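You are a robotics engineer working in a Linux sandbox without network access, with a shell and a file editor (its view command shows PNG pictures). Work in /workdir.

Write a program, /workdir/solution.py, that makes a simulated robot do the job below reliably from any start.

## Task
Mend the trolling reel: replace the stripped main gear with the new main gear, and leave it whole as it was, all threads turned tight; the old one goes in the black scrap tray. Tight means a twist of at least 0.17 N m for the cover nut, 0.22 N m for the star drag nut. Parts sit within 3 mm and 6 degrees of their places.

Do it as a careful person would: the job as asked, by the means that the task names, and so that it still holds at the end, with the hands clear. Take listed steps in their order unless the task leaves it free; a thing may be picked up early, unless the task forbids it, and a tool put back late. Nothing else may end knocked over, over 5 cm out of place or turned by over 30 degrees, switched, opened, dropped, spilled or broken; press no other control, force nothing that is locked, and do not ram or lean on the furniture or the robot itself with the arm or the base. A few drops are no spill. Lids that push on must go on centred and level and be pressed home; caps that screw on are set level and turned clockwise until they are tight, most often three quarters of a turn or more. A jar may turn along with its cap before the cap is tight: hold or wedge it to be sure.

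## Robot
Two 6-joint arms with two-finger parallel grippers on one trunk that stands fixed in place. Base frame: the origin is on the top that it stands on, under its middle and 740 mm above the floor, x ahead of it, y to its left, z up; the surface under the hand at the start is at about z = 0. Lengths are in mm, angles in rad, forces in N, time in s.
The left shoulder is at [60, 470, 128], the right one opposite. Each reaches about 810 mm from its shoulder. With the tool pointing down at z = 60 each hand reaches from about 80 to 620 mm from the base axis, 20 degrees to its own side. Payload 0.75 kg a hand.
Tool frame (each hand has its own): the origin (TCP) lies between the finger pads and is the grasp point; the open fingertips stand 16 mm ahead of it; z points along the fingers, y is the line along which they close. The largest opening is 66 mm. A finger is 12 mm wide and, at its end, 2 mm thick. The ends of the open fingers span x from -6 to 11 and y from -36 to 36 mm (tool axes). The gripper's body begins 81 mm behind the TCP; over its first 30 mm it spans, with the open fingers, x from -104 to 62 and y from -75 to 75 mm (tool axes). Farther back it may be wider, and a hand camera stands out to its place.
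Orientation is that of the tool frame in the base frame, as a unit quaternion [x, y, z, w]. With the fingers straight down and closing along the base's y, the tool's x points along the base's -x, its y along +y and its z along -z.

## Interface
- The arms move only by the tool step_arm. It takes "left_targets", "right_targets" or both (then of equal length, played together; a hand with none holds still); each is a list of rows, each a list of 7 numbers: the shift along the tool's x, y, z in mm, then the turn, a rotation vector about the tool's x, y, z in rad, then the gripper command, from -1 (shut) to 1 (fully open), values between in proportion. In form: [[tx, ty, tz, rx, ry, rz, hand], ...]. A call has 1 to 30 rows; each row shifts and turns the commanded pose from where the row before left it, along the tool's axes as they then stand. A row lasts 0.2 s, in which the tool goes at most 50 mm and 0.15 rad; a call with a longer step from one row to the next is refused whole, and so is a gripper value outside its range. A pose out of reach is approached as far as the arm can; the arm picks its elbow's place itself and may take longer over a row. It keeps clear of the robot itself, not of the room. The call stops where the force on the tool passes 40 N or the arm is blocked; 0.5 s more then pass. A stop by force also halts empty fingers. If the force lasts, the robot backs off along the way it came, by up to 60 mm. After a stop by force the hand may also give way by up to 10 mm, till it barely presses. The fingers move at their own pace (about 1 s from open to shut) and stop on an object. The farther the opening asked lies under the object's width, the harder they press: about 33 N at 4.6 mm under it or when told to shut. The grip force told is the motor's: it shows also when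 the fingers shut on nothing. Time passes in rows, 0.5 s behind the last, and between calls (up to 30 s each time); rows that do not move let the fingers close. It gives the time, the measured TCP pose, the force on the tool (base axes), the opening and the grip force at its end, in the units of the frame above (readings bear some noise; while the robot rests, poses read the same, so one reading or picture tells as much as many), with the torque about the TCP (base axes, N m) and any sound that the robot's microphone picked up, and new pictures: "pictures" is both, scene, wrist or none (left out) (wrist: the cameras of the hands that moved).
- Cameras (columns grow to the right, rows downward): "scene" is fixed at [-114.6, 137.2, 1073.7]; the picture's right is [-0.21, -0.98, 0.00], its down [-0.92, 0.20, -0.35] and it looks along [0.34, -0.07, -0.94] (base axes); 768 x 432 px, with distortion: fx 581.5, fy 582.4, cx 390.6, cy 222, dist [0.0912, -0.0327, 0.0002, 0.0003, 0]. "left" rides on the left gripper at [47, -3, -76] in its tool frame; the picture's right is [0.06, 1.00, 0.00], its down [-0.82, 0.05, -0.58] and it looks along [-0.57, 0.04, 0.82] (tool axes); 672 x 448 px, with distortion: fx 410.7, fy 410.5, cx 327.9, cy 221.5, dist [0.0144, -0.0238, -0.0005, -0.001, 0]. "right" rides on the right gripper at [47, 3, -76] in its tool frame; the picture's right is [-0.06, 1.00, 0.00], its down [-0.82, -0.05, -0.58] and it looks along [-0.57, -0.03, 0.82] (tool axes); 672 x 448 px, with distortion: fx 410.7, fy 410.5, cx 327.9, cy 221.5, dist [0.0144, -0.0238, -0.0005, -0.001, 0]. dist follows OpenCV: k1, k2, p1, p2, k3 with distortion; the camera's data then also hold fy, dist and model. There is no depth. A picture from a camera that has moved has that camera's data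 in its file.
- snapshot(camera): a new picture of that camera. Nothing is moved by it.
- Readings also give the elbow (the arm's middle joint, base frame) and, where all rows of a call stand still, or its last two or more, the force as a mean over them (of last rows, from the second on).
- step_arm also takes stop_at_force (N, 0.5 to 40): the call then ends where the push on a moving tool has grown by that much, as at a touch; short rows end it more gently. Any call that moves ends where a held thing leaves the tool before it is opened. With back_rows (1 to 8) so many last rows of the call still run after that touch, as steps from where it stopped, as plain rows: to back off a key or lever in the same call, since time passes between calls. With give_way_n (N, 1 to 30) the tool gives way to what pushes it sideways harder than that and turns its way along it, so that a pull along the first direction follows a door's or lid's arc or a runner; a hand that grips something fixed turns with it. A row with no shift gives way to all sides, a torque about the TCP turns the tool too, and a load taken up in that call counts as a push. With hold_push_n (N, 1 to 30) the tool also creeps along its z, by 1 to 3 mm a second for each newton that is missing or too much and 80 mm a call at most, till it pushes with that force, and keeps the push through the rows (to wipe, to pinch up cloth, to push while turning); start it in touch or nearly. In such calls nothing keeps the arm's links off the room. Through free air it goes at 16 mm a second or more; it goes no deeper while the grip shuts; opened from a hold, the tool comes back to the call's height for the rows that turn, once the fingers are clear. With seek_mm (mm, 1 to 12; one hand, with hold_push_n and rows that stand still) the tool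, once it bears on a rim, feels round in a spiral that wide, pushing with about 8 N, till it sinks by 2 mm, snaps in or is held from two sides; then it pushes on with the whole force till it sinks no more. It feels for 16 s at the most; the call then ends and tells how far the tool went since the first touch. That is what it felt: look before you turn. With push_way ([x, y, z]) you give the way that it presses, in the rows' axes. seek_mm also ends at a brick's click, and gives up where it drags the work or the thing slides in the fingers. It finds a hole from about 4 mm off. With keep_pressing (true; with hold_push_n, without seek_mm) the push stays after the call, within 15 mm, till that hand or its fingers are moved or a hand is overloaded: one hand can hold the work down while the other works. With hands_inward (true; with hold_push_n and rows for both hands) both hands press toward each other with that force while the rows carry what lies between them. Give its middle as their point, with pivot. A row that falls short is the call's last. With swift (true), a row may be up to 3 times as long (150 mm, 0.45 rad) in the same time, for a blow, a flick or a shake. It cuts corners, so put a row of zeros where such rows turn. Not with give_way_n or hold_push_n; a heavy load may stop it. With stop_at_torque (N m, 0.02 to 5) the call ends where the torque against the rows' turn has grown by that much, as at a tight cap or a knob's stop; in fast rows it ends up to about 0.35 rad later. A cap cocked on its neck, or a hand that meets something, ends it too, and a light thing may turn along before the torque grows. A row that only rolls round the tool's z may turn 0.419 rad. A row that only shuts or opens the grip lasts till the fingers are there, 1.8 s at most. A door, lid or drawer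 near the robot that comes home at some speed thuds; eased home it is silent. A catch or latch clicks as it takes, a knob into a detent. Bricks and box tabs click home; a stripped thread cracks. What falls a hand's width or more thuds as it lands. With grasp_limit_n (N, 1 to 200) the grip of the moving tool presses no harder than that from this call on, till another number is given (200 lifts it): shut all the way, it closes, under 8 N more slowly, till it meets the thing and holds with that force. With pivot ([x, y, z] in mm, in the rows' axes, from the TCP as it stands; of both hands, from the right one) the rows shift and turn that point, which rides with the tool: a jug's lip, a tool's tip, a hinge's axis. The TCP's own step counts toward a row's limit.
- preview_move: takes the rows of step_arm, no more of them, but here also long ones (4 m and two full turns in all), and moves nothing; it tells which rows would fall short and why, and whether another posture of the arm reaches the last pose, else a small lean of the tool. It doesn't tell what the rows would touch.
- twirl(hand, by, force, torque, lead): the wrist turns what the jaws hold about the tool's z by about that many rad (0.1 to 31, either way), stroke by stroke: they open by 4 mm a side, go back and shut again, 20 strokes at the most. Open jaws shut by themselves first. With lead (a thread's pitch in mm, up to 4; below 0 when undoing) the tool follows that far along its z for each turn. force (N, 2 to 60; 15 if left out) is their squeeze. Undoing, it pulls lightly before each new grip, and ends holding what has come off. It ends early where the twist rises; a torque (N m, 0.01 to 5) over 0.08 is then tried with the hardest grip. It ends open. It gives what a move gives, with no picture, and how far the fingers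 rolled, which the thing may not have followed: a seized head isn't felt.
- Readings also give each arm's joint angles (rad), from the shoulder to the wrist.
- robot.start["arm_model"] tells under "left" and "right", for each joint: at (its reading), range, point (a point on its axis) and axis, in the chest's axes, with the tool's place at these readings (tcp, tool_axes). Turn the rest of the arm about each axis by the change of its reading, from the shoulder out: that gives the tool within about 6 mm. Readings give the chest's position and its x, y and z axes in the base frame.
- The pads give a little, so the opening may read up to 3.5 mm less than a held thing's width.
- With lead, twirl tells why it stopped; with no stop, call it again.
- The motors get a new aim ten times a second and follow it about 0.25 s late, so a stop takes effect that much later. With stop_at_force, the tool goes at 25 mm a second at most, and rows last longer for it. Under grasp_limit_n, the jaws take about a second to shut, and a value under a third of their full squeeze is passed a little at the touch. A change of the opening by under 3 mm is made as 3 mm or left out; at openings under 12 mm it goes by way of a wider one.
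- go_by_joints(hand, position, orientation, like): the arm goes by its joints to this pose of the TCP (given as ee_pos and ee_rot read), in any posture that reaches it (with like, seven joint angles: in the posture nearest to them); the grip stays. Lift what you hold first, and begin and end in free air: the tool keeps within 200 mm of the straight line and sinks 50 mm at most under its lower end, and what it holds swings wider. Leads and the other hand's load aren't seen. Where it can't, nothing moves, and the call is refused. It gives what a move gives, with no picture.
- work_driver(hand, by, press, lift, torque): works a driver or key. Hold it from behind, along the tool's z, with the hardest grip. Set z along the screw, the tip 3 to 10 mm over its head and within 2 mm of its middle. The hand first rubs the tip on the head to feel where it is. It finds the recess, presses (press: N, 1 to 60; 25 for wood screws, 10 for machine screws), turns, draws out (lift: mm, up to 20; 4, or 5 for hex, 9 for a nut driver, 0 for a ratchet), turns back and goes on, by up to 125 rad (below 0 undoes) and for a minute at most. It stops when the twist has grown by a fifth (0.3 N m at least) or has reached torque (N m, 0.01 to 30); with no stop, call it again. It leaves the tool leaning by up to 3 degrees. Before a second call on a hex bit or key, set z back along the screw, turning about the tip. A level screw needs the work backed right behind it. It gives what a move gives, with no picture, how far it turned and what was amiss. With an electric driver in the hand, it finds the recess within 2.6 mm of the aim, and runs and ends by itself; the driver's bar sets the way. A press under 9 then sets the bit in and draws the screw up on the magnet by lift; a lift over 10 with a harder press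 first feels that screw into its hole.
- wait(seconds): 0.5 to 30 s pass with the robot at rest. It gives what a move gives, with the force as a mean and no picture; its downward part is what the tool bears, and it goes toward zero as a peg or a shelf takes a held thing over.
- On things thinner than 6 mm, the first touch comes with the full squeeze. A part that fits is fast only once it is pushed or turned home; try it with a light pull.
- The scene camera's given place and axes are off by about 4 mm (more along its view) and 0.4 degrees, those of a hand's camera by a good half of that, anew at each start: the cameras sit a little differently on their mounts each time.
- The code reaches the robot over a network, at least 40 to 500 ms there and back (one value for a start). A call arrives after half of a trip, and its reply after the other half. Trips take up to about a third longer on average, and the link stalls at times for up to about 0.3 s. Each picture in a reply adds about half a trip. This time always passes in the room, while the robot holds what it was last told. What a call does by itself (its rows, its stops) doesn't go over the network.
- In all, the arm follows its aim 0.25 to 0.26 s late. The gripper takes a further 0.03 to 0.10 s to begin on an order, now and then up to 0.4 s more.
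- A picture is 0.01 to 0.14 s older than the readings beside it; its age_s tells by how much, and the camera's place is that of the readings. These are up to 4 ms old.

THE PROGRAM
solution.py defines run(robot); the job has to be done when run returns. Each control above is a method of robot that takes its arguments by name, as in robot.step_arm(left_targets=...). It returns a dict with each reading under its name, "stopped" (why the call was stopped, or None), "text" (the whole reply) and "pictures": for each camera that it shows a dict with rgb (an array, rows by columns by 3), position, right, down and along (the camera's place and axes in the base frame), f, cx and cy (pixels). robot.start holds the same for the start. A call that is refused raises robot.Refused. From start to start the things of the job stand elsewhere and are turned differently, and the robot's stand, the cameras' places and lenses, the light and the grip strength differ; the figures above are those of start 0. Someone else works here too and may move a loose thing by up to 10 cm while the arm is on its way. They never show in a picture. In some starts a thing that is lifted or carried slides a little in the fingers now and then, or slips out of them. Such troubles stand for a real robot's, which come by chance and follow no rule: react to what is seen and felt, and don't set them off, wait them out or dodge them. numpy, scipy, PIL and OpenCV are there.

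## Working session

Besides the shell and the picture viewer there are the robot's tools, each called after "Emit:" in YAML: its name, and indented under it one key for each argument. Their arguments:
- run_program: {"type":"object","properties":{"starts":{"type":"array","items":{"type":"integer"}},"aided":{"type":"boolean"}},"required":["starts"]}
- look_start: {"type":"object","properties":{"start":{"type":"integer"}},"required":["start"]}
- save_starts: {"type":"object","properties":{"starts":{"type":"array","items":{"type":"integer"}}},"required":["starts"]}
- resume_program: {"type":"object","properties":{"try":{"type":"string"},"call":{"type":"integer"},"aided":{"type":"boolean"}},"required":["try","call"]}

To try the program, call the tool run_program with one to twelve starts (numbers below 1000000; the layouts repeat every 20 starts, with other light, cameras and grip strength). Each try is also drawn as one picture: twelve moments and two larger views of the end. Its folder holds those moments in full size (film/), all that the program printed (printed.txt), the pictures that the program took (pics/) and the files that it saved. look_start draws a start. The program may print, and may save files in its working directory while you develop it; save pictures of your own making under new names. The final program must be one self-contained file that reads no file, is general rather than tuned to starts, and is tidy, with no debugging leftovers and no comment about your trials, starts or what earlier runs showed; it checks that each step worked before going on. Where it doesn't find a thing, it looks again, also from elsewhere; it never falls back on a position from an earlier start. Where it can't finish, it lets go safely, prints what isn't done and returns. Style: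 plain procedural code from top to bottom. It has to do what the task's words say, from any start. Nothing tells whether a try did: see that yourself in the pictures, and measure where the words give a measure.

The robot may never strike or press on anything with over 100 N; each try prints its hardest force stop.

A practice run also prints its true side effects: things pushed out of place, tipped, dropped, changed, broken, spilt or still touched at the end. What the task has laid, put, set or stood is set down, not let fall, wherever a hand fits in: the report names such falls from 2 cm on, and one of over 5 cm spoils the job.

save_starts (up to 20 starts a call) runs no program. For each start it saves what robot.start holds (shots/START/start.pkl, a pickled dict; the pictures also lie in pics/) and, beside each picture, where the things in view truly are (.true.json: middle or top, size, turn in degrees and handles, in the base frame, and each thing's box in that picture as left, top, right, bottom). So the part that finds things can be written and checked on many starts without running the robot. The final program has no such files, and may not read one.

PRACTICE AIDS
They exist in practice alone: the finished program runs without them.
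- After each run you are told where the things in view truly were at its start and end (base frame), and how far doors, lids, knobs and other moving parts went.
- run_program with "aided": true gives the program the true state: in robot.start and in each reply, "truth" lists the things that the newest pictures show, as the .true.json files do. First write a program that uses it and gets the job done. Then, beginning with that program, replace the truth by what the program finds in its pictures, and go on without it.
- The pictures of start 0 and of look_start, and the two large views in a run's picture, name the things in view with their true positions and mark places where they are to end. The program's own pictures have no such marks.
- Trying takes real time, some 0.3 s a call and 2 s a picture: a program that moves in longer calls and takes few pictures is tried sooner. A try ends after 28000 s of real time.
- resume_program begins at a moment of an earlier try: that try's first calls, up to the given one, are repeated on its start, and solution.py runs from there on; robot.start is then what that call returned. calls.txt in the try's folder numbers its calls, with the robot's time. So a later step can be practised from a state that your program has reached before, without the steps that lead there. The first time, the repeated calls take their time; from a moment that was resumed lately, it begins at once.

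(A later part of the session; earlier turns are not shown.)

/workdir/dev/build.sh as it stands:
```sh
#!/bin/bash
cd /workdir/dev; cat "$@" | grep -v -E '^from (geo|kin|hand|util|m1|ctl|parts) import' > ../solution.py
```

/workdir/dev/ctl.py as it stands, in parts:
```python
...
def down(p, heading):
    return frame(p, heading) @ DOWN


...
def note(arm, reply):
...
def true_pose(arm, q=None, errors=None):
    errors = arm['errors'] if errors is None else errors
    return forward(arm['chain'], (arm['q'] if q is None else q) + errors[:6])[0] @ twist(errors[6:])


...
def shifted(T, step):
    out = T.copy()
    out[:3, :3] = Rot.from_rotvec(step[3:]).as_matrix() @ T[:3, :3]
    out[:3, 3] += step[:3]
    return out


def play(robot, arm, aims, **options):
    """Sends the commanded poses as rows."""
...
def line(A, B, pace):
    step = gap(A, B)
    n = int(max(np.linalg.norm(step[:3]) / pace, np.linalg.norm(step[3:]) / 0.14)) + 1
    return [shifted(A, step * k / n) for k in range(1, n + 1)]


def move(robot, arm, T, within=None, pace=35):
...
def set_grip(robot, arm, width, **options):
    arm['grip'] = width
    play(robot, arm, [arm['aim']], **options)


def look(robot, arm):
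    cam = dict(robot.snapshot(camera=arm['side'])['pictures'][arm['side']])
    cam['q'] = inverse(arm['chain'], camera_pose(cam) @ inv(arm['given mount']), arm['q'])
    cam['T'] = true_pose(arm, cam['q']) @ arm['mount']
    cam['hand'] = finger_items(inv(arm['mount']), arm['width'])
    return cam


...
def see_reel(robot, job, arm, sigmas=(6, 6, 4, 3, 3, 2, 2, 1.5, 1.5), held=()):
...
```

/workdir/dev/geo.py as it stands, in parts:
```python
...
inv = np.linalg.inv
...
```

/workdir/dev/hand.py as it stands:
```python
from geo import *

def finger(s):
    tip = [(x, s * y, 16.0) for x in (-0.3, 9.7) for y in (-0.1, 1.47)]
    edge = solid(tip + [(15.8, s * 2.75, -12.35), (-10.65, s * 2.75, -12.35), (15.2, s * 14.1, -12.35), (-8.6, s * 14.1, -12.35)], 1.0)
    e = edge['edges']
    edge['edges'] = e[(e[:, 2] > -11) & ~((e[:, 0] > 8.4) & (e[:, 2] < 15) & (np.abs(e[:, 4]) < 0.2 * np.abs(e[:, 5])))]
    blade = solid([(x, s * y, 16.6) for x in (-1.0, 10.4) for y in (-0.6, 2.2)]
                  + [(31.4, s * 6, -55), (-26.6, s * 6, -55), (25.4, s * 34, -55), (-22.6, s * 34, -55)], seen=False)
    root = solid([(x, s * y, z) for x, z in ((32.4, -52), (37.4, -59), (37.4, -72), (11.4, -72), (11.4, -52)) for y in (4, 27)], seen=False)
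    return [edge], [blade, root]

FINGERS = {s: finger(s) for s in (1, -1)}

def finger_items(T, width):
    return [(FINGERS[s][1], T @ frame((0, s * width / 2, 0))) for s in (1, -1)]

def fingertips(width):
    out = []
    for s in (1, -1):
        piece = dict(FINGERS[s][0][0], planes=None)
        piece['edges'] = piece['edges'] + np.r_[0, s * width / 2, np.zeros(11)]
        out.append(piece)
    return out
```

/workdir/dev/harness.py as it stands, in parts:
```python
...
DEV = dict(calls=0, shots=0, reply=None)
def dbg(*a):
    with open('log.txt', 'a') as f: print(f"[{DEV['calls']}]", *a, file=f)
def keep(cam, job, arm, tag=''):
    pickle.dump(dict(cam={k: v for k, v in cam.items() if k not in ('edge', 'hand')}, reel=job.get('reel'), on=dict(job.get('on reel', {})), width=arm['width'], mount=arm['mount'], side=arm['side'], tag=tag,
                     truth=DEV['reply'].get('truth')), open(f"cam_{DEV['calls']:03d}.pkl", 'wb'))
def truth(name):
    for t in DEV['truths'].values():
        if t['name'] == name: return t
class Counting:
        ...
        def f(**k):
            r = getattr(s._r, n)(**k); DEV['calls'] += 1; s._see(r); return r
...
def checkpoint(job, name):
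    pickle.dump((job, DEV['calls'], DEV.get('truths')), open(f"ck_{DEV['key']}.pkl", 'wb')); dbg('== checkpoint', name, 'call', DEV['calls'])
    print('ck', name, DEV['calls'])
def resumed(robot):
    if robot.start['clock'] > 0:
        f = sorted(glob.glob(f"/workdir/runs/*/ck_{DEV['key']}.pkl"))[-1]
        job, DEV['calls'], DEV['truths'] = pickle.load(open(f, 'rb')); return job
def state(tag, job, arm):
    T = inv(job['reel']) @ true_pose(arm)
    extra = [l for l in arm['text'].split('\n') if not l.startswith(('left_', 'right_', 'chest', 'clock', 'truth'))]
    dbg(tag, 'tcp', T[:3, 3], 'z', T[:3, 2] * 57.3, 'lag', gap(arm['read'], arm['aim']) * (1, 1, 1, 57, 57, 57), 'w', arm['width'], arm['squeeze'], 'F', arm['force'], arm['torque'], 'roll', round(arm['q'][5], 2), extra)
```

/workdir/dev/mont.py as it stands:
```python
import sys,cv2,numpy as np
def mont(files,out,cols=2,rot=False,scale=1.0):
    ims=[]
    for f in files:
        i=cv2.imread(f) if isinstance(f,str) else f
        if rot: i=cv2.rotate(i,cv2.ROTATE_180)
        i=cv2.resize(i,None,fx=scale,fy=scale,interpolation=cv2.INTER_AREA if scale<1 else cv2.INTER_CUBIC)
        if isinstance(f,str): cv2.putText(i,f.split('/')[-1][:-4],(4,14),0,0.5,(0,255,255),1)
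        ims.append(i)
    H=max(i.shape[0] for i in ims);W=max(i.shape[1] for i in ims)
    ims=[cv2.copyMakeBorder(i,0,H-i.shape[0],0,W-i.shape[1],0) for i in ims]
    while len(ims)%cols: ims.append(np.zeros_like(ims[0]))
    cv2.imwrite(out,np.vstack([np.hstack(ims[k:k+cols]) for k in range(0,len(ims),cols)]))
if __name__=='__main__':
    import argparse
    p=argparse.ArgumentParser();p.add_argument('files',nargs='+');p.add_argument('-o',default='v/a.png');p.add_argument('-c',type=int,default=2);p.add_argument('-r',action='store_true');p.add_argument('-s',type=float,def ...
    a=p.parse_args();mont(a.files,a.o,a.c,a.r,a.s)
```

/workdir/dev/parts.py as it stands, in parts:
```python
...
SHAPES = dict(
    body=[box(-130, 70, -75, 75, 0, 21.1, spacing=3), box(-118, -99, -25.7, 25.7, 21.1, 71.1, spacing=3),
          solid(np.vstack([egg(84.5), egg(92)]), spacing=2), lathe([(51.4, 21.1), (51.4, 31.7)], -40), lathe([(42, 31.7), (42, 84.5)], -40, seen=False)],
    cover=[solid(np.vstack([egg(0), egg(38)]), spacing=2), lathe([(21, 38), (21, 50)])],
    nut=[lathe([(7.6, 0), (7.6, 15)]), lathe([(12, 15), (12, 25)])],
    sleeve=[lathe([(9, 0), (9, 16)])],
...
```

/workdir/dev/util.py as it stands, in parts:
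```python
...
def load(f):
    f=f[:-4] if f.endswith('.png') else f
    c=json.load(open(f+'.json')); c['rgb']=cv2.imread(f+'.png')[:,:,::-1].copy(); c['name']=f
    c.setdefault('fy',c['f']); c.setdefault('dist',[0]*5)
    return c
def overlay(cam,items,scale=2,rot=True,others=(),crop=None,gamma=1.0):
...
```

```bash
cd /workdir/dev; cat > vw.py <<'E'
import sys,pickle,glob,argparse
from util import *
from ctl import *
from mont import mont
def last(): return sorted(glob.glob('/workdir/runs/*'))[-1]
def rundir(r): return last() if r is None else glob.glob(f'/workdir/runs/{r}*')[0]
def cam_of(r,n): return pickle.load(open(f'{rundir(r)}/cam_{int(n):03d}.pkl','rb'))
if __name__=='__main__':
    p=argparse.ArgumentParser();p.add_argument('n',nargs='*');p.add_argument('-r');p.add_argument('-c',type=int,default=2);p.add_argument('-s',type=float,default=1);p.add_argument('-o',action='store_true');p.add_argument('-k',type=int,nargs=4);p.add_argument('-g',type=float,default=1)
    a=p.parse_args(); ims=[]
    for n in a.n or [f[-7:-4] for f in sorted(glob.glob(rundir(a.r)+'/cam_*.pkl'))]:
        r,n=n.split(':') if ':' in n else (a.r,n)
        d=cam_of(r,n); c=d['cam']; items=[]
        if a.o:
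            R=c.get('reel',inv(c['T'])@d['reel'])
            items=[(SHAPES[k],R@T) for k,T in d['on'].items()]+[(SHAPES[k],T) for k,T in c.get('show',())]
        H,W=c['rgb'].shape[:2]
        crop=None if a.k is None else (W-a.k[2],H-a.k[3],W-a.k[0],H-a.k[1])
        im=overlay(c,items,a.s,others=finger_items(inv(d['mount']),d['width']),crop=crop,gamma=a.g)
        im=np.ascontiguousarray(im); cv2.putText(im,f"{n} {d['tag']}",(4,14),0,0.5,(0,255,255),1); ims.append(im)
    mont(ims,'/workdir/v/a.png',a.c)
E
python3 vw.py 14 21 23 34
```

```text
(no output)
```

View /workdir/v/a.png

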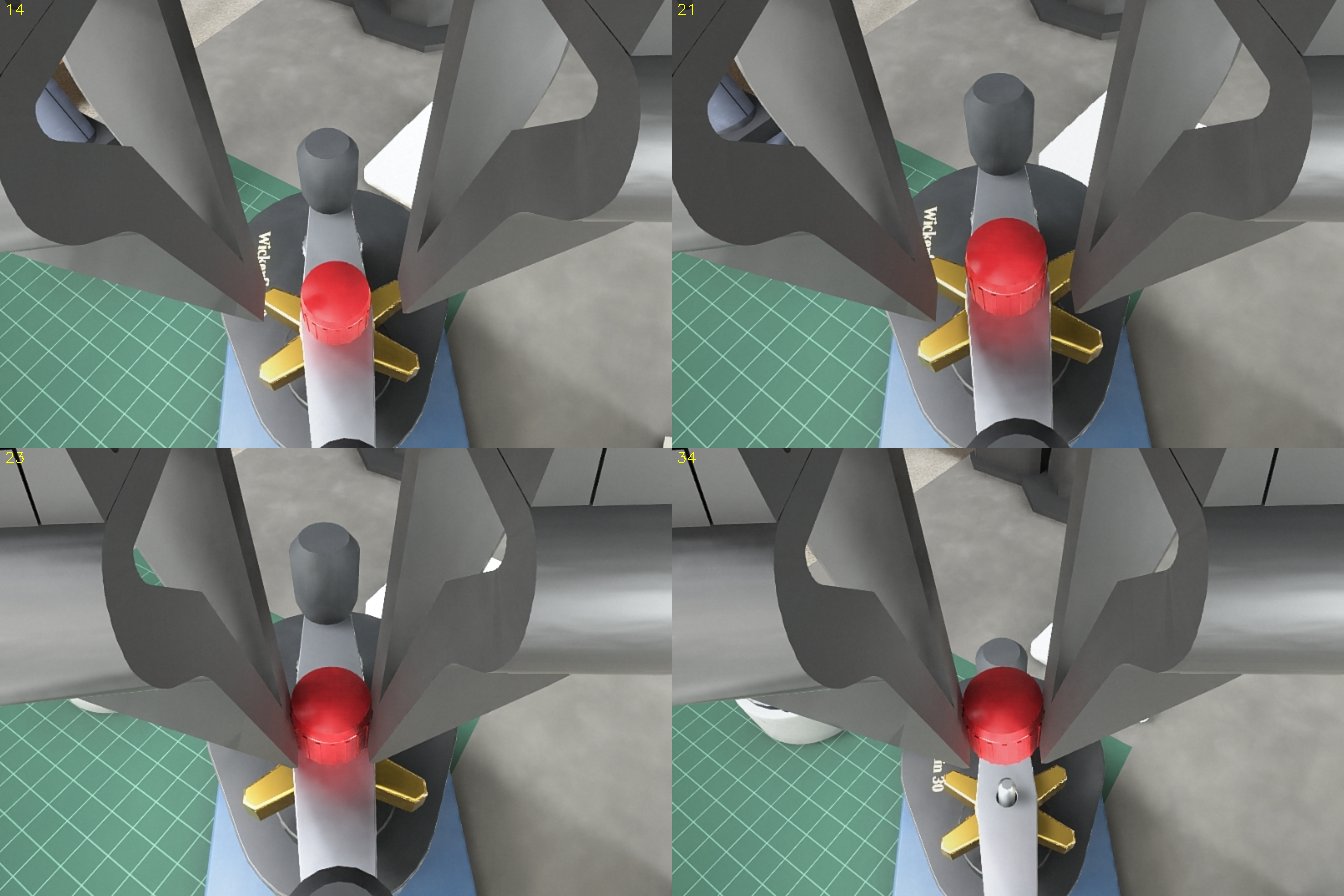

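```bash
cd /workdir/dev; cat > x2.py <<'E'
def at(job, p, turn=0.0):
    return job['reel'] @ down(p, np.pi + turn)
def shot(robot, job, arm, tag=''):
    cam = look(robot, arm); keep(cam, job, arm, tag); return cam
def nudge(robot, arm, v, pace=10, **o):
    return play(robot, arm, line(arm['aim'], shifted(arm['aim'], np.r_[v, 0, 0, 0]), pace), **o)
def world(tag, job, arm):
    state(tag, dict(reel=np.eye(4)), arm)

def run(robot):
    robot = Counting(robot); job = resumed(robot); arm = job['right']
    del job['on reel']['cap']
    move(robot, arm, down((20, -200, 250), np.pi / 2))
    move(robot, arm, down((20, -200, 60), np.pi / 2), within=2); world('above', job, arm)
    move(robot, arm, down((20, -200, 30), np.pi / 2), pace=8); world('near', job, arm)
    shot(robot, job, arm)
    for k in range(12):
        nudge(robot, arm, (0, 0, -2)); world('down', job, arm)
    nudge(robot, arm, (0, 0, 25)); world('up', job, arm)
    nudge(robot, arm, (0, 0, -4)); world('down', job, arm)
    play(robot, arm, [arm['aim']] * 10, hold_push_n=3); world('push3', job, arm)
    arm['aim'] = arm['read']
    play(robot, arm, [arm['aim']] * 2); world('still', job, arm)
    set_grip(robot, arm, 34); world('open', job, arm); shot(robot, job, arm)
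    nudge(robot, arm, (0, 0, 40)); world('up', job, arm); shot(robot, job, arm)
    set_grip(robot, arm, 66)
    move(robot, arm, down((20, -200, 250), np.pi / 2))
    move(robot, arm, at(job, (0, 0, 230), -0.9), within=2); see_reel(robot, job, arm)
    move(robot, arm, at(job, (0, -45, 215), -1.4), within=2); see_reel(robot, job, arm)
    set_grip(robot, arm, 38)
    move(robot, arm, at(job, (0, 0, 225)), within=1); see_reel(robot, job, arm)
    move(robot, arm, at(job, (0, 0, 187.5)), within=.7, pace=8); state('at', job, arm); see_reel(robot, job, arm)
    checkpoint(job, 'at crank')
    set_grip(robot, arm, 0); state('gripped', job, arm); shot(robot, job, arm)
    for k in range(4):
        nudge(robot, arm, (0, 0, 8), 3); state('pull', job, arm)
    shot(robot, job, arm)
    checkpoint(job, 'crank up')
E
sed -i "s/'chest', 'clock', 'truth'/'chest', 'clock', 'truth', 'right joints', 'left joints'/" harness.py
./build.sh geo.py kin.py hand.py parts.py ctl.py harness.py x2.py
```

```text
(no output)
```

Emit:
resume_program:
  try: "007_start0"
  call: 34
  aided: true

```text
start 0: the program crashed; ended at 42 s after 0 calls; force stops 0; side effects: troll cap is still touched; picture: runs/008_start0/film.png
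truly, at the start (base frame, mm): trolling reel middle [218.0, -14.0, 96.0], turned -55.0 degrees; new main gear middle [213.0, 205.0, 13.0], turned -97.0 degrees; side cover middle [219.0, -16.0, 117.0], turned -55.0 degrees; reel crank middle [236.0, -38.0, 187.0], turned -55.0 degrees; cover nut middle [213.0, -6.0, 142.0], turned -55.0 degrees; star drag nut middle [236.0, -38.0, 164.0], turned -55.0 degrees; crank cap middle [236.0, -38.0, 189.0], turned -55.0 degrees; black scrap tray top [200.0, -279.0, 4.0], turned -89.0 degrees; gear change leaflet middle [523.0, -143.0, 133.0], turned -87.0 degrees; black scrap tray middle [200.0, -279.0, 15.0], turned -89.0 degrees; decoy motor middle [530.0, 340.0, 27.0], turned 102.0 degrees; white spares tray middle [213.0, 205.0, 8.0], turned -97.0 degrees
truly, at the end (base frame, mm): trolling reel middle [218.0, -14.0, 96.0], turned -55.0 degrees; new main gear middle [213.0, 205.0, 13.0], turned -97.0 degrees; side cover middle [219.0, -16.0, 117.0], turned -55.0 degrees; reel crank middle [235.0, -39.0, 187.0], turned -55.0 degrees; cover nut middle [212.0, -6.0, 142.0], turned -55.0 degrees; star drag nut middle [235.0, -39.0, 164.0], turned -55.0 degrees; crank cap middle [235.0, -40.0, 238.0], turned -56.0 degrees; black scrap tray top [200.0, -279.0, 4.0], turned -89.0 degrees; black scrap tray middle [200.0, -279.0, 15.0], turned -89.0 degrees; gear change leaflet middle [523.0, -143.0, 133.0], turned -87.0 degrees; white spares tray middle [213.0, 205.0, 8.0], turned -97.0 degrees; decoy motor middle [530.0, 340.0, 27.0], turned 102.0 degrees
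Traceback (most recent call last):
  File "solution.py", line 465, in run
    robot = Counting(robot); job = resumed(robot); arm = job['right']
                                   ~~~~~~~^^^^^^^
  File "solution.py", line 449, in resumed
    f = sorted(glob.glob(f"/workdir/runs/*/ck_{DEV['key']}.pkl"))[-1]
        ~~~~~~~~~~~~~~~~~~~~~~~~~~~~~~~~~~~~~~~~~~~~~~~~~~~~~~~~~^^^^
IndexError: list index out of range
```

```bash
cd /workdir; cat $(ls -d runs/* | tail -1)/log.txt; cd dev; python3 vw.py -c 3 -s 0.8
```

```text
cat: runs/008_start0/log.txt: No such file or directory
Traceback (most recent call last):
  File "/workdir/dev/vw.py", line 21, in <module>
    mont(ims,'/workdir/v/a.png',a.c)
    ~~~~^^^^^^^^^^^^^^^^^^^^^^^^^^^^
  File "/workdir/dev/mont.py", line 10, in mont
    H=max(i.shape[0] for i in ims);W=max(i.shape[1] for i in ims)
ValueError: max() iterable argument is empty
```

View /workdir/v/a.png

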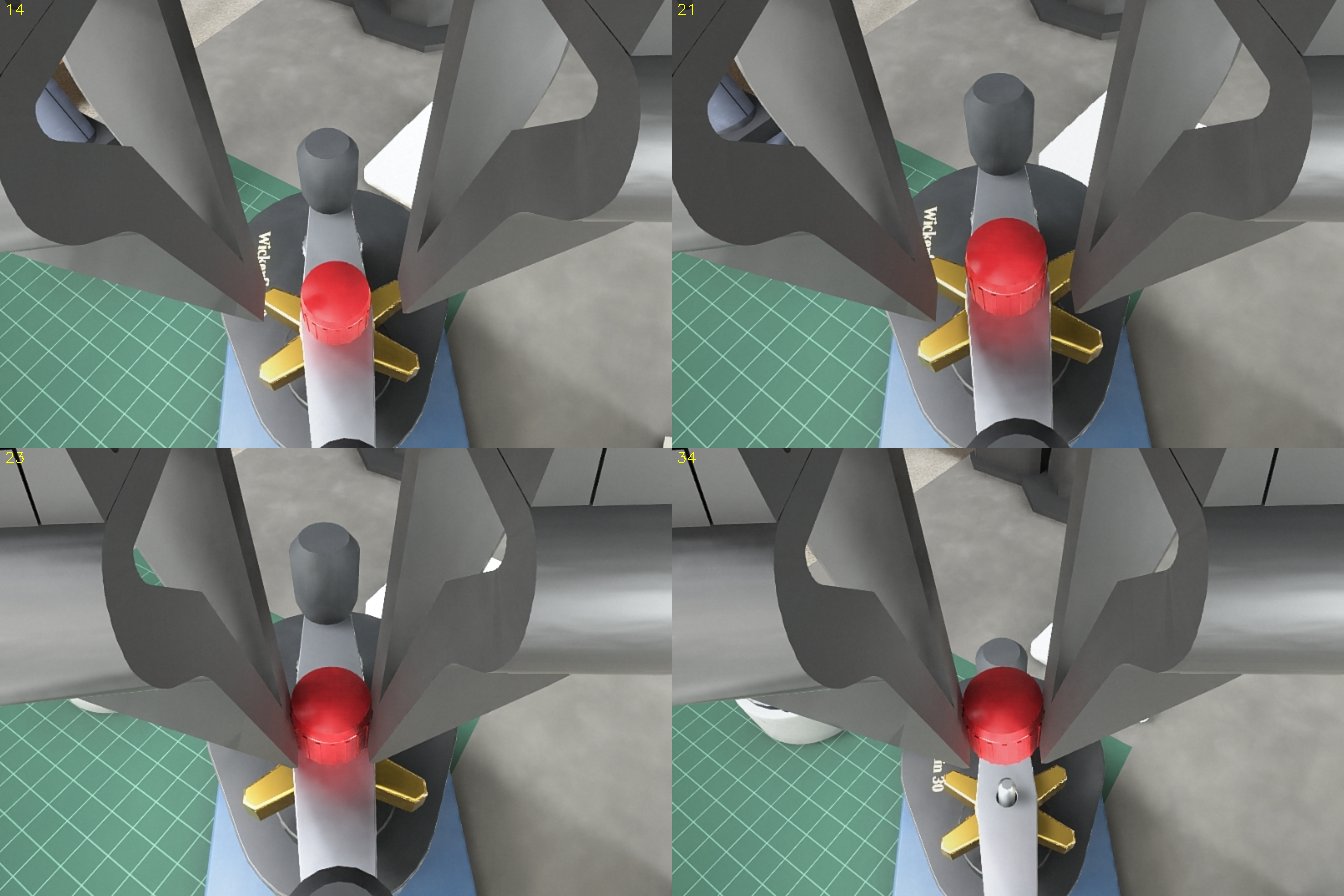

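```bash
cd /workdir/dev; ls ../runs/007_start0; cat ../runs/007_start0/calls.txt | tail -4
python3 - <<'E'
s=open('harness.py').read()
s=s.replace('''open(f"ck_{DEV['key']}.pkl", 'wb')''','''open(f"ck_{DEV['calls']:04d}.pkl", 'wb')''')
a=s.index('def resumed'); b=s.index('def state')
s=s[:a]+'''def resumed(robot):
    if robot.start['clock'] > 0:
        import base64, zlib
        job, DEV['calls'], DEV['truths'] = pickle.loads(zlib.decompress(base64.b64decode(SAVED))); return job
'''+s[b:]
open('harness.py','w').write(s)
E
cat > ck.sh <<'E'
#!/bin/bash
# ck.sh RUN CALL : appends the saved state to the practice build
python3 - "$@" <<'P'
import sys,glob,base64,zlib
f=glob.glob(f'/workdir/runs/{sys.argv[1]}*/ck_{int(sys.argv[2]):04d}.pkl')[0]
open('/workdir/solution.py','a').write('\nSAVED = %r\n'%base64.b64encode(zlib.compress(open(f,'rb').read())))
P
E
chmod +x ck.sh; cp ../runs/007_start0/ck_4*.pkl ../runs/007_start0/ck_0034.pkl; ./build.sh geo.py kin.py hand.py parts.py ctl.py harness.py x2.py; ./ck.sh 007 34
```

```text
calls.txt
cam_002.pkl
cam_004.pkl
cam_006.pkl
cam_009.pkl
cam_014.pkl
cam_021.pkl
cam_023.pkl
cam_034.pkl
ck_25.4_235.0_198.5.pkl
ck_41.6_235.2_248.4.pkl
film
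film.png
log.txt
pics
printed.txt
solution.py
31 38.8 s step_arm
32 40.2 s step_arm
33 41.6 s step_arm
34 41.9 s snapshot
```

Emit:
resume_program:
  try: "007_start0"
  call: 34
  aided: true

```text
start 0: the program ran to its end; ended at 106 s after 52 calls; force stops 1, the hardest at 43 N; side effects: troll crank is still touched; picture: runs/009_start0/film.png
truly, at the start (base frame, mm): trolling reel middle [218.0, -14.0, 96.0], turned -55.0 degrees; new main gear middle [213.0, 205.0, 13.0], turned -97.0 degrees; side cover middle [219.0, -16.0, 117.0], turned -55.0 degrees; reel crank middle [236.0, -38.0, 187.0], turned -55.0 degrees; cover nut middle [213.0, -6.0, 142.0], turned -55.0 degrees; star drag nut middle [236.0, -38.0, 164.0], turned -55.0 degrees; crank cap middle [236.0, -38.0, 189.0], turned -55.0 degrees; black scrap tray top [200.0, -279.0, 4.0], turned -89.0 degrees; gear change leaflet middle [523.0, -143.0, 133.0], turned -87.0 degrees; black scrap tray middle [200.0, -279.0, 15.0], turned -89.0 degrees; decoy motor middle [530.0, 340.0, 27.0], turned 102.0 degrees; white spares tray middle [213.0, 205.0, 8.0], turned -97.0 degrees
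truly, at the end (base frame, mm): trolling reel middle [218.0, -14.0, 96.0], turned -55.0 degrees; new main gear middle [213.0, 205.0, 13.0], turned -97.0 degrees; side cover middle [219.0, -16.0, 117.0], turned -55.0 degrees; reel crank middle [234.0, -39.0, 214.0], turned -55.0 degrees; cover nut middle [212.0, -6.0, 142.0], turned -55.0 degrees; star drag nut middle [235.0, -39.0, 164.0], turned -55.0 degrees; crank cap middle [18.0, -188.0, 9.0], turned -99.0 degrees; black scrap tray top [200.0, -279.0, 4.0], turned -89.0 degrees; black scrap tray middle [200.0, -279.0, 15.0], turned -89.0 degrees; gear change leaflet middle [523.0, -143.0, 133.0], turned -87.0 degrees; white spares tray middle [213.0, 205.0, 8.0], turned -97.0 degrees; decoy motor middle [530.0, 340.0, 27.0], turned 102.0 degrees
ck at crank 79
ck crank up 86
```

```bash
cd /workdir; cat $(ls -d runs/* | tail -1)/log.txt; cd dev; python3 vw.py -c 3 -s 0.8
```

```text
[38] above tcp [  21.86 -200.35   58.85] z [  0.39  -0.01 -57.3 ] lag [-5.12 -0.88  1.57 -0.29  1.02  0.11] w 17.6 32.9 F [0.  1.1 3.2] [-0.16 -0.09  0.05] roll 0.16 []
[39] near tcp [  23.44 -197.56   33.32] z [  0.89   0.13 -57.29] lag [-3.35 -2.36 -0.21 -0.11  0.86 -0.04] w 17.6 32.9 F [-1.3  0.3  3.8] [-0.22  0.02 -0.04] roll 0.16 []
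[41] down tcp [  23.28 -197.86   31.01] z [  0.88   0.13 -57.29] lag [-3.25 -2.06  0.09 -0.11  0.86 -0.04] w 17.6 33.1 F [0.4 1.3 2.3] [-0.21  0.   -0.03] roll 0.16 []
[42] down tcp [  23.04 -197.86   29.21] z [  0.87   0.13 -57.29] lag [-3.05 -2.06 -0.11 -0.11  0.86 -0.04] w 17.6 32.5 F [ 0.6 -0.3  3. ] [-0.21  0.   -0.02] roll 0.16 []
[43] down tcp [  22.78 -197.95   26.7 ] z [  0.93   0.21 -57.29] lag [-2.85 -1.96  0.39 -0.18  0.95 -0.04] w 17.6 33.0 F [0.  0.5 4.2] [-0.2   0.   -0.01] roll 0.17 []
[44] down tcp [  23.03 -198.16   24.7 ] z [  0.92   0.21 -57.29] lag [-3.15 -1.76  0.39 -0.18  0.95 -0.04] w 17.6 32.9 F [0.8 1.2 2.8] [-0.2   0.   -0.03] roll 0.17 []
[45] down tcp [  22.89 -197.88   23.08] z [  0.83   0.29 -57.29] lag [-3.05 -2.06 -0.01 -0.27  0.87 -0.04] w 17.6 32.8 F [-0.4  0.9  3.9] [-0.21  0.01 -0.03] roll 0.16 []
[46] down tcp [  22.93 -198.87   20.58] z [  0.89   0.2  -57.29] lag [-3.15 -1.06  0.49 -0.18  0.95 -0.04] w 17.6 32.3 F [0.1 1.6 2.2] [-0.22 -0.02 -0.06] roll 0.17 []
[47] down tcp [  22.92 -199.07   20.18] z [  0.89   0.2  -57.29] lag [-3.15 -0.86 -1.11 -0.18  0.95 -0.04] w 17.6 33.3 F [ 0.  -1.4  9.8] [-0.17  0.06  0.02] roll 0.17 []
[48] down tcp [  22.92 -198.57   20.08] z [  0.89   0.2  -57.29] lag [-3.15 -1.36 -3.01 -0.19  0.95 -0.2 ] w 17.6 32.9 F [ 1.  -4.2 14.2] [-0.28  0.08  0.  ] roll 0.16 []
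[49] down tcp [  22.9  -197.99   19.96] z [  0.8    0.44 -57.29] lag [-3.15 -1.96 -4.91 -0.43  0.87 -0.2 ] w 17.6 32.3 F [ 1.  -5.1 23.6] [-0.34  0.05  0.04] roll 0.16 []
[50] down tcp [  22.65 -196.89   19.56] z [  0.79   0.77 -57.29] lag [-2.95 -3.06 -6.51 -0.75  0.87 -0.19] w 17.6 33.3 F [ 0.8 -8.7 27.2] [-0.3  -0.01 -0.01] roll 0.16 []
[51] down tcp [  22.52 -196.1    18.95] z [  0.79   0.93 -57.29] lag [-2.85 -3.86 -7.91 -0.91  0.88 -0.19] w 17.6 33.3 F [ 2.  -9.  28.9] [-0.29 -0.01  0.03] roll 0.16 []
[52] down tcp [  22.51 -196.04   18.92] z [  0.54   1.   -57.29] lag [0. 0. 0. 0. 0. 0.] w 17.6 33.1 F [ 1.3 -1.8  4.4] [ 0.14 -0.08  0.  ] roll 0.16 ['stops so far: 1, the hardest at 43 N', 'stopped in row 1 (right hand): the force on the tool passed its limit at 43 N (the readings are from after the stop); the commanded pose is now the measured one']
[53] up tcp [  23.34 -198.95   38.14] z [  0.84   0.05 -57.29] lag [-0.3   3.    5.9   0.97  0.15 -0.17] w 17.6 32.7 F [-0.1  0.3 -4.4] [ 0.19  0.07 -0.05] roll 0.16 ['stops so far: 1, the hardest at 43 N']
[54] down tcp [  23.31 -197.78   38.21] z [  0.67   0.37 -57.29] lag [-0.3   1.8   1.8   0.64 -0.01 -0.17] w 17.6 33.2 F [ 0.4  0.1 -0.4] [-0.23  0.02 -0.04] roll 0.15 ['stops so far: 1, the hardest at 43 N']
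[55] push3 tcp [  22.76 -194.12   31.56] z [  0.54   1.41 -57.28] lag [ 0.   -1.9   8.4  -0.41 -0.07 -0.16] w 17.6 33.0 F [-0.2  1.   3.1] [-0.21  0.01 -0.02] roll 0.15 ['stops so far: 1, the hardest at 43 N']
[56] still tcp [  22.78 -194.22   31.36] z [  0.54   1.25 -57.28] lag [ 0.    0.1   0.2   0.16 -0.   -0.  ] w 17.6 32.9 F [-0.5  0.2  3. ] [-0.23 -0.04 -0.01] roll 0.15 ['stops so far: 1, the hardest at 43 N']
[57] open tcp [  22.87 -194.79   31.18] z [  0.7    1.26 -57.28] lag [-0.1   0.7   0.4   0.16  0.16  0.  ] w 33.5 0.0 F [0.9 2.1 2.2] [-0.23  0.01 -0.03] roll 0.16 ['stops so far: 1, the hardest at 43 N']
[59] up tcp [  24.55 -199.82   63.73] z [  0.91   0.15 -57.29] lag [-1.    5.8   8.    1.29  0.14  0.15] w 33.5 0.1 F [ 0.2  0.9 -4.8] [ 0.2   0.11 -0.03] roll 0.16 ['stops so far: 1, the hardest at 43 N']
[65] see 0.8 [-0.16 -0.75  0.06  0.03  0.01 -0.06] [-0.05 -0.43  0.06  0.02  0.   -0.05]
[68] see 0.78 [ 0.07 -0.06  0.26 -0.1  -0.2  -0.06] [ 0.04 -0.04  0.15 -0.06 -0.11 -0.05]
[77] see 0.8 [ 0.27 -0.47 -0.05  0.01  0.34 -0.15] [ 0.23 -0.39 -0.04  0.01  0.3  -0.13]
[78] at tcp [  0.1   -0.62 187.82] z [  0.04  -0.01 -57.3 ] lag [ 0.46  0.44  2.68  0.04  0.01 -0.04] w 38.2 0.2 F [1.5 6.3 7.5] [-0.08 -0.12  0.04] roll -0.99 ['stops so far: 1, the hardest at 43 N']
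[79] see 0.81 [-0.23 -0.36  0.31 -0.01 -0.03 -0.04] [-0.22 -0.28  0.28 -0.01 -0.02 -0.03]
[79] == checkpoint at crank call 79
[80] gripped tcp [  1.39   0.38 187.39] z [ -0.02   0.09 -57.3 ] lag [-1.04  0.94  3.08 -0.06  0.07  0.22] w 22.2 33.1 F [2.1 1.7 4.5] [ 0.13 -0.13  0.02] roll -0.99 ['stops so far: 1, the hardest at 43 N']
[82] pull tcp [  4.18   0.51 187.93] z [  0.6   -0.62 -57.29] lag [-2.74  3.14 10.58  0.86 -0.17  0.46] w 21.4 33.3 F [-1.  -5.9 -9.3] [ 0.33 -0.2   0.02] roll -0.99 ['stops so far: 1, the hardest at 43 N']
[83] pull tcp [  3.93   0.31 196.71] z [  0.6   -0.88 -57.29] lag [-2.44  3.04  9.78  1.01 -0.38  0.55] w 20.7 33.3 F [-2.3 -5.7 -4.7] [ 0.17 -0.09 -0.01] roll -0.99 ['stops so far: 1, the hardest at 43 N']
[84] pull tcp [  4.41  -0.05 204.81] z [  0.6   -0.88 -57.29] lag [-2.44  3.64  9.68  1.   -0.38  0.45] w 20.7 33.0 F [-1.3 -4.7 -5.6] [ 0.2  -0.13 -0.05] roll -0.99 ['stops so far: 1, the hardest at 43 N']
[85] pull tcp [  4.    -0.63 214.01] z [  0.54  -0.78 -57.29] lag [-1.74  3.64  8.48  0.9  -0.32  0.3 ] w 20.7 33.3 F [-2.9 -5.7 -4.8] [ 0.15 -0.19 -0.01] roll -0.99 ['stops so far: 1, the hardest at 43 N']
[86] == checkpoint crank up call 86
```

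View /workdir/v/a.png

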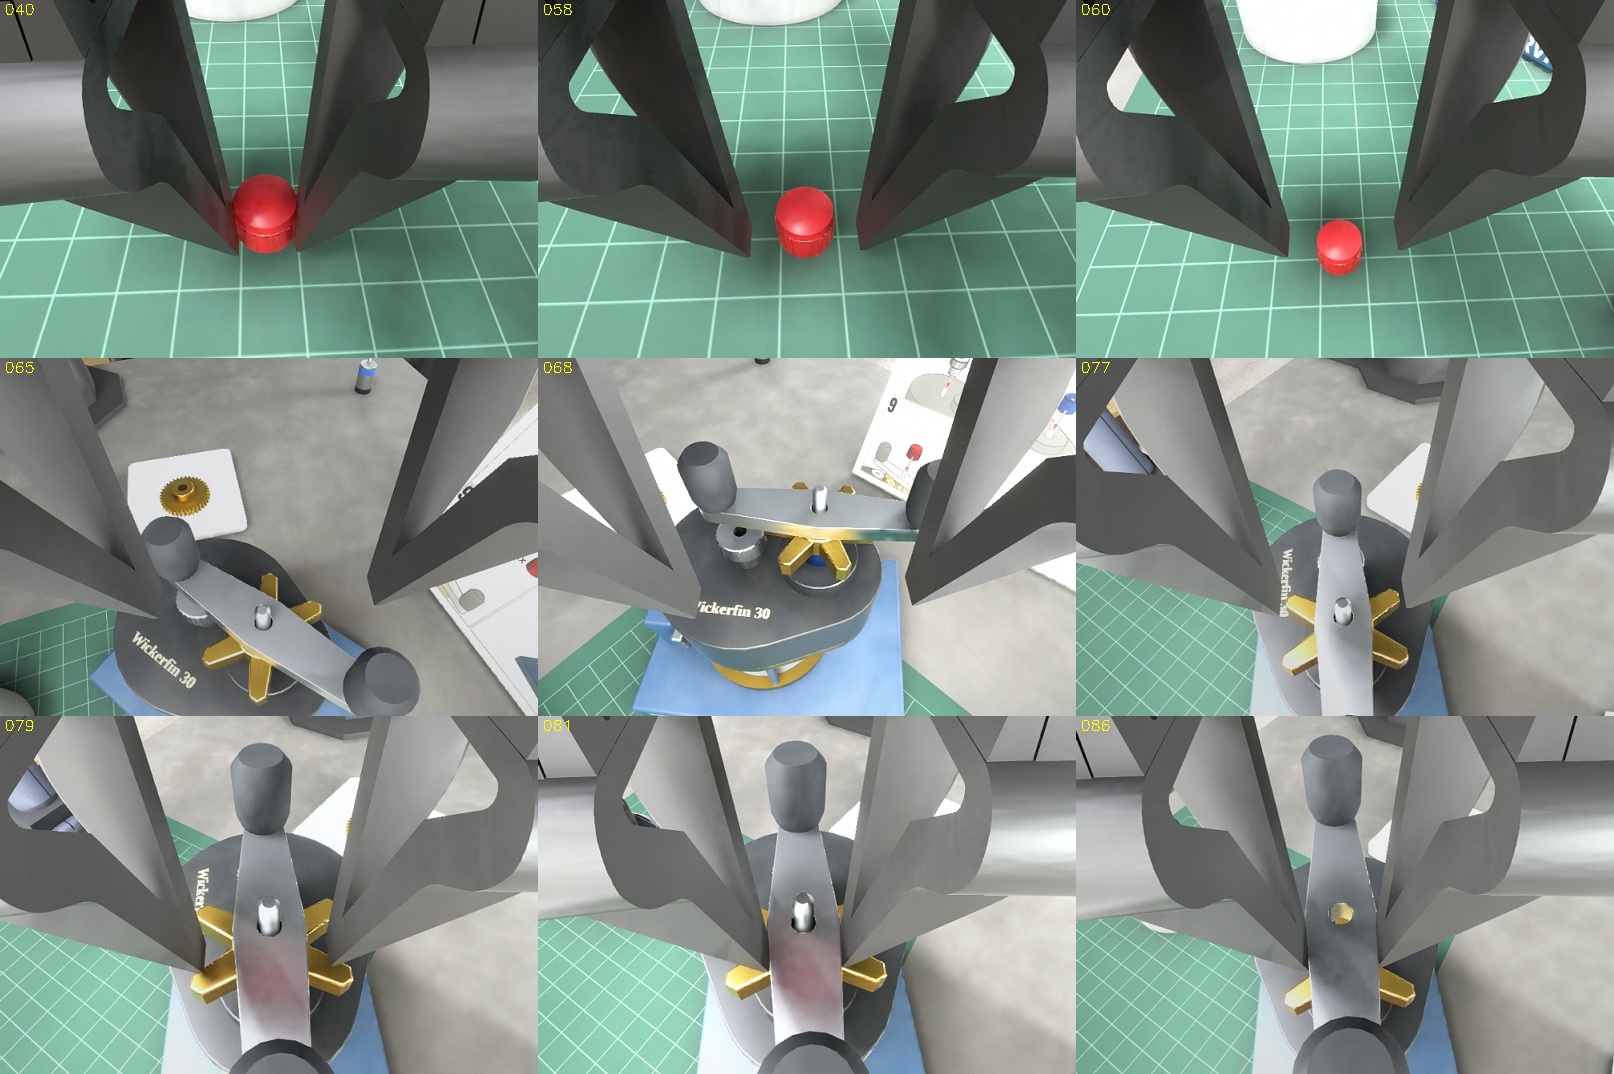

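```bash
cd /workdir/dev; cat > xl.py <<'E'
def at(job, p, turn=0.0):
    return job['reel'] @ down(p, np.pi + turn)
def shot(robot, job, arm, tag=''):
    cam = look(robot, arm); keep(cam, job, arm, tag); return cam
def nudge(robot, arm, v, pace=10, **o):
    return play(robot, arm, line(arm['aim'], shifted(arm['aim'], np.r_[v, 0, 0, 0]), pace), **o)
def world(tag, job, arm):
    state(tag, dict(reel=np.eye(4)), arm)
def park(robot, job, arm, name, xy, z, heading, width):
    del job['on reel'][name]
    move(robot, arm, down((*xy, 250), heading))
    move(robot, arm, down((*xy, z + 25), heading), within=2)
    nudge(robot, arm, (0, 0, -14)); world('near', job, arm); shot(robot, job, arm, name)
    nudge(robot, arm, (0, 0, -22), 2, stop_at_force=4); world('touch', job, arm)
    job.setdefault('parked', {})[name] = true_pose(arm)
    set_grip(robot, arm, width); world('open', job, arm)
    nudge(robot, arm, (0, 0, 45)); set_grip(robot, arm, 66); shot(robot, job, arm, name)
    move(robot, arm, down((xy[0] - 40 * np.cos(heading + 1), xy[1] - 40 * np.sin(heading + 1), z + 45), heading + 1)); shot(robot, job, arm, name)
    move(robot, arm, down((*xy, 250), heading))
def twirl(robot, job, arm, **k):
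    r = robot.twirl(hand=arm['side'], **k); note(arm, r); arm['aim'] = arm['read']; arm['grip'] = arm['width']; state('twirl %s' % k, job, arm); return r
E
cat > x3.py <<'E'
def run(robot):
    robot = Counting(robot); job = resumed(robot); arm = job['right']
    nudge(robot, arm, (0, 0, 25))
    park(robot, job, arm, 'crank', (-40, -280), 17.5, np.pi / 2, 38)
    move(robot, arm, at(job, (0, -45, 200), -1.4), within=2); see_reel(robot, job, arm)
    move(robot, arm, at(job, (0, 0, 210), -np.pi / 2), within=1); see_reel(robot, job, arm)
    move(robot, arm, at(job, (0, 0, 210), -np.pi / 6), within=1); see_reel(robot, job, arm)
    move(robot, arm, at(job, (0, 0, 175.5), -np.pi / 6), within=.7, pace=8); state('at', job, arm); see_reel(robot, job, arm)
    checkpoint(job, 'at star')
    for k in range(4):
        twirl(robot, job, arm, by=-2.094, lead=-2, force=20); dbg(truth('star drag nut')); shot(robot, job, arm); dbg(truth('star drag nut'))
        checkpoint(job, 'twirled')
E
cat > b.sh <<'E'
#!/bin/bash
cd /workdir/dev; ./build.sh geo.py kin.py hand.py parts.py ctl.py harness.py xl.py $1; [ -n "$2" ] && ./ck.sh $2 $3; true
E
cat > lg.sh <<'E'
#!/bin/bash
cd /workdir; sed -e "s/'stops so far[^']*',\? \?//" -e 's/(the readings are from after the stop); //' -e 's/the commanded pose is now the measured one/REBASED/' -e 's/  */ /g' $(ls -d runs/$1* | tail -1)/log.txt
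E
chmod +x b.sh lg.sh; ./b.sh x3.py 009 86
```

```text
(no output)
```

Emit:
resume_program:
  try: "009_start0"
  call: 86
  aided: true

```text
start 0: the program ran to its end; ended at 302 s after 34 calls; force stops 1, the hardest at 43 N; side effects: troll star is still touched; picture: runs/010_start0/film.png
truly, at the start (base frame, mm): trolling reel middle [218.0, -14.0, 96.0], turned -55.0 degrees; new main gear middle [213.0, 205.0, 13.0], turned -97.0 degrees; side cover middle [219.0, -16.0, 117.0], turned -55.0 degrees; reel crank middle [236.0, -38.0, 187.0], turned -55.0 degrees; cover nut middle [213.0, -6.0, 142.0], turned -55.0 degrees; star drag nut middle [236.0, -38.0, 164.0], turned -55.0 degrees; crank cap middle [236.0, -38.0, 189.0], turned -55.0 degrees; black scrap tray top [200.0, -279.0, 4.0], turned -89.0 degrees; gear change leaflet middle [523.0, -143.0, 133.0], turned -87.0 degrees; black scrap tray middle [200.0, -279.0, 15.0], turned -89.0 degrees; decoy motor middle [530.0, 340.0, 27.0], turned 102.0 degrees; white spares tray middle [213.0, 205.0, 8.0], turned -97.0 degrees
truly, at the end (base frame, mm): trolling reel middle [218.0, -14.0, 96.0], turned -55.0 degrees; new main gear middle [213.0, 205.0, 13.0], turned -97.0 degrees; side cover middle [219.0, -16.0, 117.0], turned -55.0 degrees; spacer sleeve middle [235.0, -39.0, 150.0], turned -55.0 degrees; reel crank middle [-46.0, -272.0, 18.0], turned -88.0 degrees; cover nut middle [212.0, -6.0, 142.0], turned -55.0 degrees; star drag nut middle [235.0, -39.0, 165.0], turned 125.0 degrees; crank cap middle [18.0, -188.0, 9.0], turned -99.0 degrees; black scrap tray top [200.0, -279.0, 4.0], turned -89.0 degrees; black scrap tray middle [200.0, -279.0, 15.0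], turned -89.0 degrees; white spares tray middle [213.0, 205.0, 8.0], turned -97.0 degrees; gear change leaflet middle [523.0, -143.0, 133.0], turned -87.0 degrees; decoy motor middle [530.0, 340.0, 27.0], turned 102.0 degrees
ck at star 112
ck twirled 114
ck twirled 116
ck twirled 118
ck twirled 120
```

```bash
cd /workdir/dev; ./lg.sh; python3 vw.py -c 4 -s 0.6; head -3 ../runs/009_start0/calls.txt; tail -2 ../runs/009_start0/calls.txt
```

```text
[91] near tcp [ -40. -280.85 27.67] z [ 0.22 0.15 -57.3 ] lag [-1.72 -0.33 -0.37 -0.29 0.52 0.1 ] w 19.9 32.9 F [0. 0.9 3. ] [-0.19 -0.13 0.05] roll 0.51 []
[93] touch tcp [ -41.05 -281.07 17.78] z [ 0.15 0.11 -57.3 ] lag [0. 0. 0. 0. 0. 0.] w 19.9 33.6 F [0.8 0.5 4.8] [0.05 0.09 0.01] roll 0.51 ["stopped in row 7 (right hand): the force on the tool changed by as much as was asked; the commanded pose now lies on the row's line, as far along as the tool got"]
[94] open tcp [ -34.54 -280.87 17.91] z [ 0.65 -0.57 -57.29] lag [-6.4 -0.3 -0.1 0.66 0.47 0.31] w 36.3 0.0 F [10.8 -0.4 12. ] [-0.07 0.12 0. ] roll 0.49 []
[102] see 0.71 [-0.29 -0.14 0.05 -0.06 -0.16 -0.02] [-0.18 -0.1 0.03 -0.05 -0.11 -0.02]
[105] see 0.63 [-0.57 0.14 0.07 0.12 0.08 0.01] [-0.28 0.09 0.06 0.1 0.06 0.01]
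[110] see 0.67 [-0.12 -0.37 -0.18 -0.03 0.3 -0.2 ] [-0.1 -0.33 -0.16 -0.03 0.28 -0.18]
[111] at tcp [ 0.54 -0.23 176.17] z [ 0.31 -0.76 -57.29] lag [-0.12 0.56 2.32 0.68 -0.44 -0.02] w 65.9 0.1 F [0.6 0.1 1.8] [-0.06 -0.02 0.01] roll -0.47 []
[112] see 0.66 [-0.23 -0.5 0.18 0.02 0.23 -0.11] [-0.23 -0.43 0.17 0.01 0.21 -0.1 ]
[112] == checkpoint at star call 112
[113] twirl {'by': -2.094, 'lead': -2, 'force': 20} tcp [ -1.23 0.85 175.75] z [ 0.38 -0.96 -57.29] lag [0. 0. 0. 0. 0. 0.] w 65.9 0.0 F [-1.8 -3.6 -2.3] [ 0.18 -0.14 -0.01] roll -2.55 ['fingers rolled: -2.094', 'strokes: 2']
[113] {'name': 'star drag nut', 'centre': [235.0, -39.0, 164.0], 'size': [56.0, 49.0, 12.0], 'yaw': 64.0, 'tilt': 0, 'foot_top_z': [158.0, 170.0]}
[114] {'name': 'star drag nut', 'centre': [235.0, -39.0, 164.0], 'size': [56.0, 49.0, 12.0], 'yaw': 64.0, 'tilt': 0, 'foot_top_z': [158.0, 170.0]}
[114] == checkpoint twirled call 114
[115] twirl {'by': -2.094, 'lead': -2, 'force': 20} tcp [ -6.14 -1.1 174.98] z [ 1.35 -0.79 -57.28] lag [0. 0. 0. 0. 0. 0.] w 65.5 0.0 F [3.1 6.8 1.9] [-0.14 0.12 0.01] roll -3.06 ['fingers rolled: -1.1', 'strokes: 4']
[115] {'name': 'star drag nut', 'centre': [235.0, -39.0, 165.0], 'size': [56.0, 49.0, 12.0], 'yaw': 123.0, 'tilt': 0, 'foot_top_z': [159.0, 171.0]}
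[116] {'name': 'star drag nut', 'centre': [235.0, -39.0, 165.0], 'size': [56.0, 49.0, 12.0], 'yaw': 123.0, 'tilt': 0, 'foot_top_z': [159.0, 171.0]}
[116] == checkpoint twirled call 116
[117] twirl {'by': -2.094, 'lead': -2, 'force': 20} tcp [ -4.7 -1.12 174.63] z [ 1.7 -0.69 -57.27] lag [0. 0. 0. 0. 0. 0.] w 65.5 0.1 F [2. 5.3 1.8] [-0.17 -0.02 0.01] roll -3.06 ['fingers rolled: -0.07', 'strokes: 4']
[117] {'name': 'star drag nut', 'centre': [236.0, -39.0, 165.0], 'size': [56.0, 49.0, 12.0], 'yaw': 130.0, 'tilt': 0, 'foot_top_z': [159.0, 171.0]}
[118] {'name': 'star drag nut', 'centre': [236.0, -39.0, 165.0], 'size': [56.0, 49.0, 12.0], 'yaw': 130.0, 'tilt': 0, 'foot_top_z': [159.0, 171.0]}
[118] == checkpoint twirled call 118
[119] twirl {'by': -2.094, 'lead': -2, 'force': 20} tcp [ -3.25 0.92 173.79] z [ 0.47 -0.79 -57.29] lag [0. 0. 0. 0. 0. 0.] w 41.7 17.6 F [ 0.5 1.5 -0.8] [-0.09 -0.05 0.02] roll -0.97 ['fingers rolled: 0.0', 'strokes: 0', 'stopped: the grip shut on nothing']
[119] {'name': 'star drag nut', 'centre': [236.0, -39.0, 165.0], 'size': [56.0, 49.0, 12.0], 'yaw': 125.0, 'tilt': 0, 'foot_top_z': [159.0, 171.0]}
[120] {'name': 'star drag nut', 'centre': [235.0, -39.0, 165.0], 'size': [56.0, 49.0, 12.0], 'yaw': 125.0, 'tilt': 0, 'foot_top_z': [159.0, 171.0]}
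[120] == checkpoint twirled call 120
1 2.7 s step_arm
2 3.0 s snapshot
3 5.6 s step_arm
85 105.9 s step_arm
86 106.2 s snapshot
```

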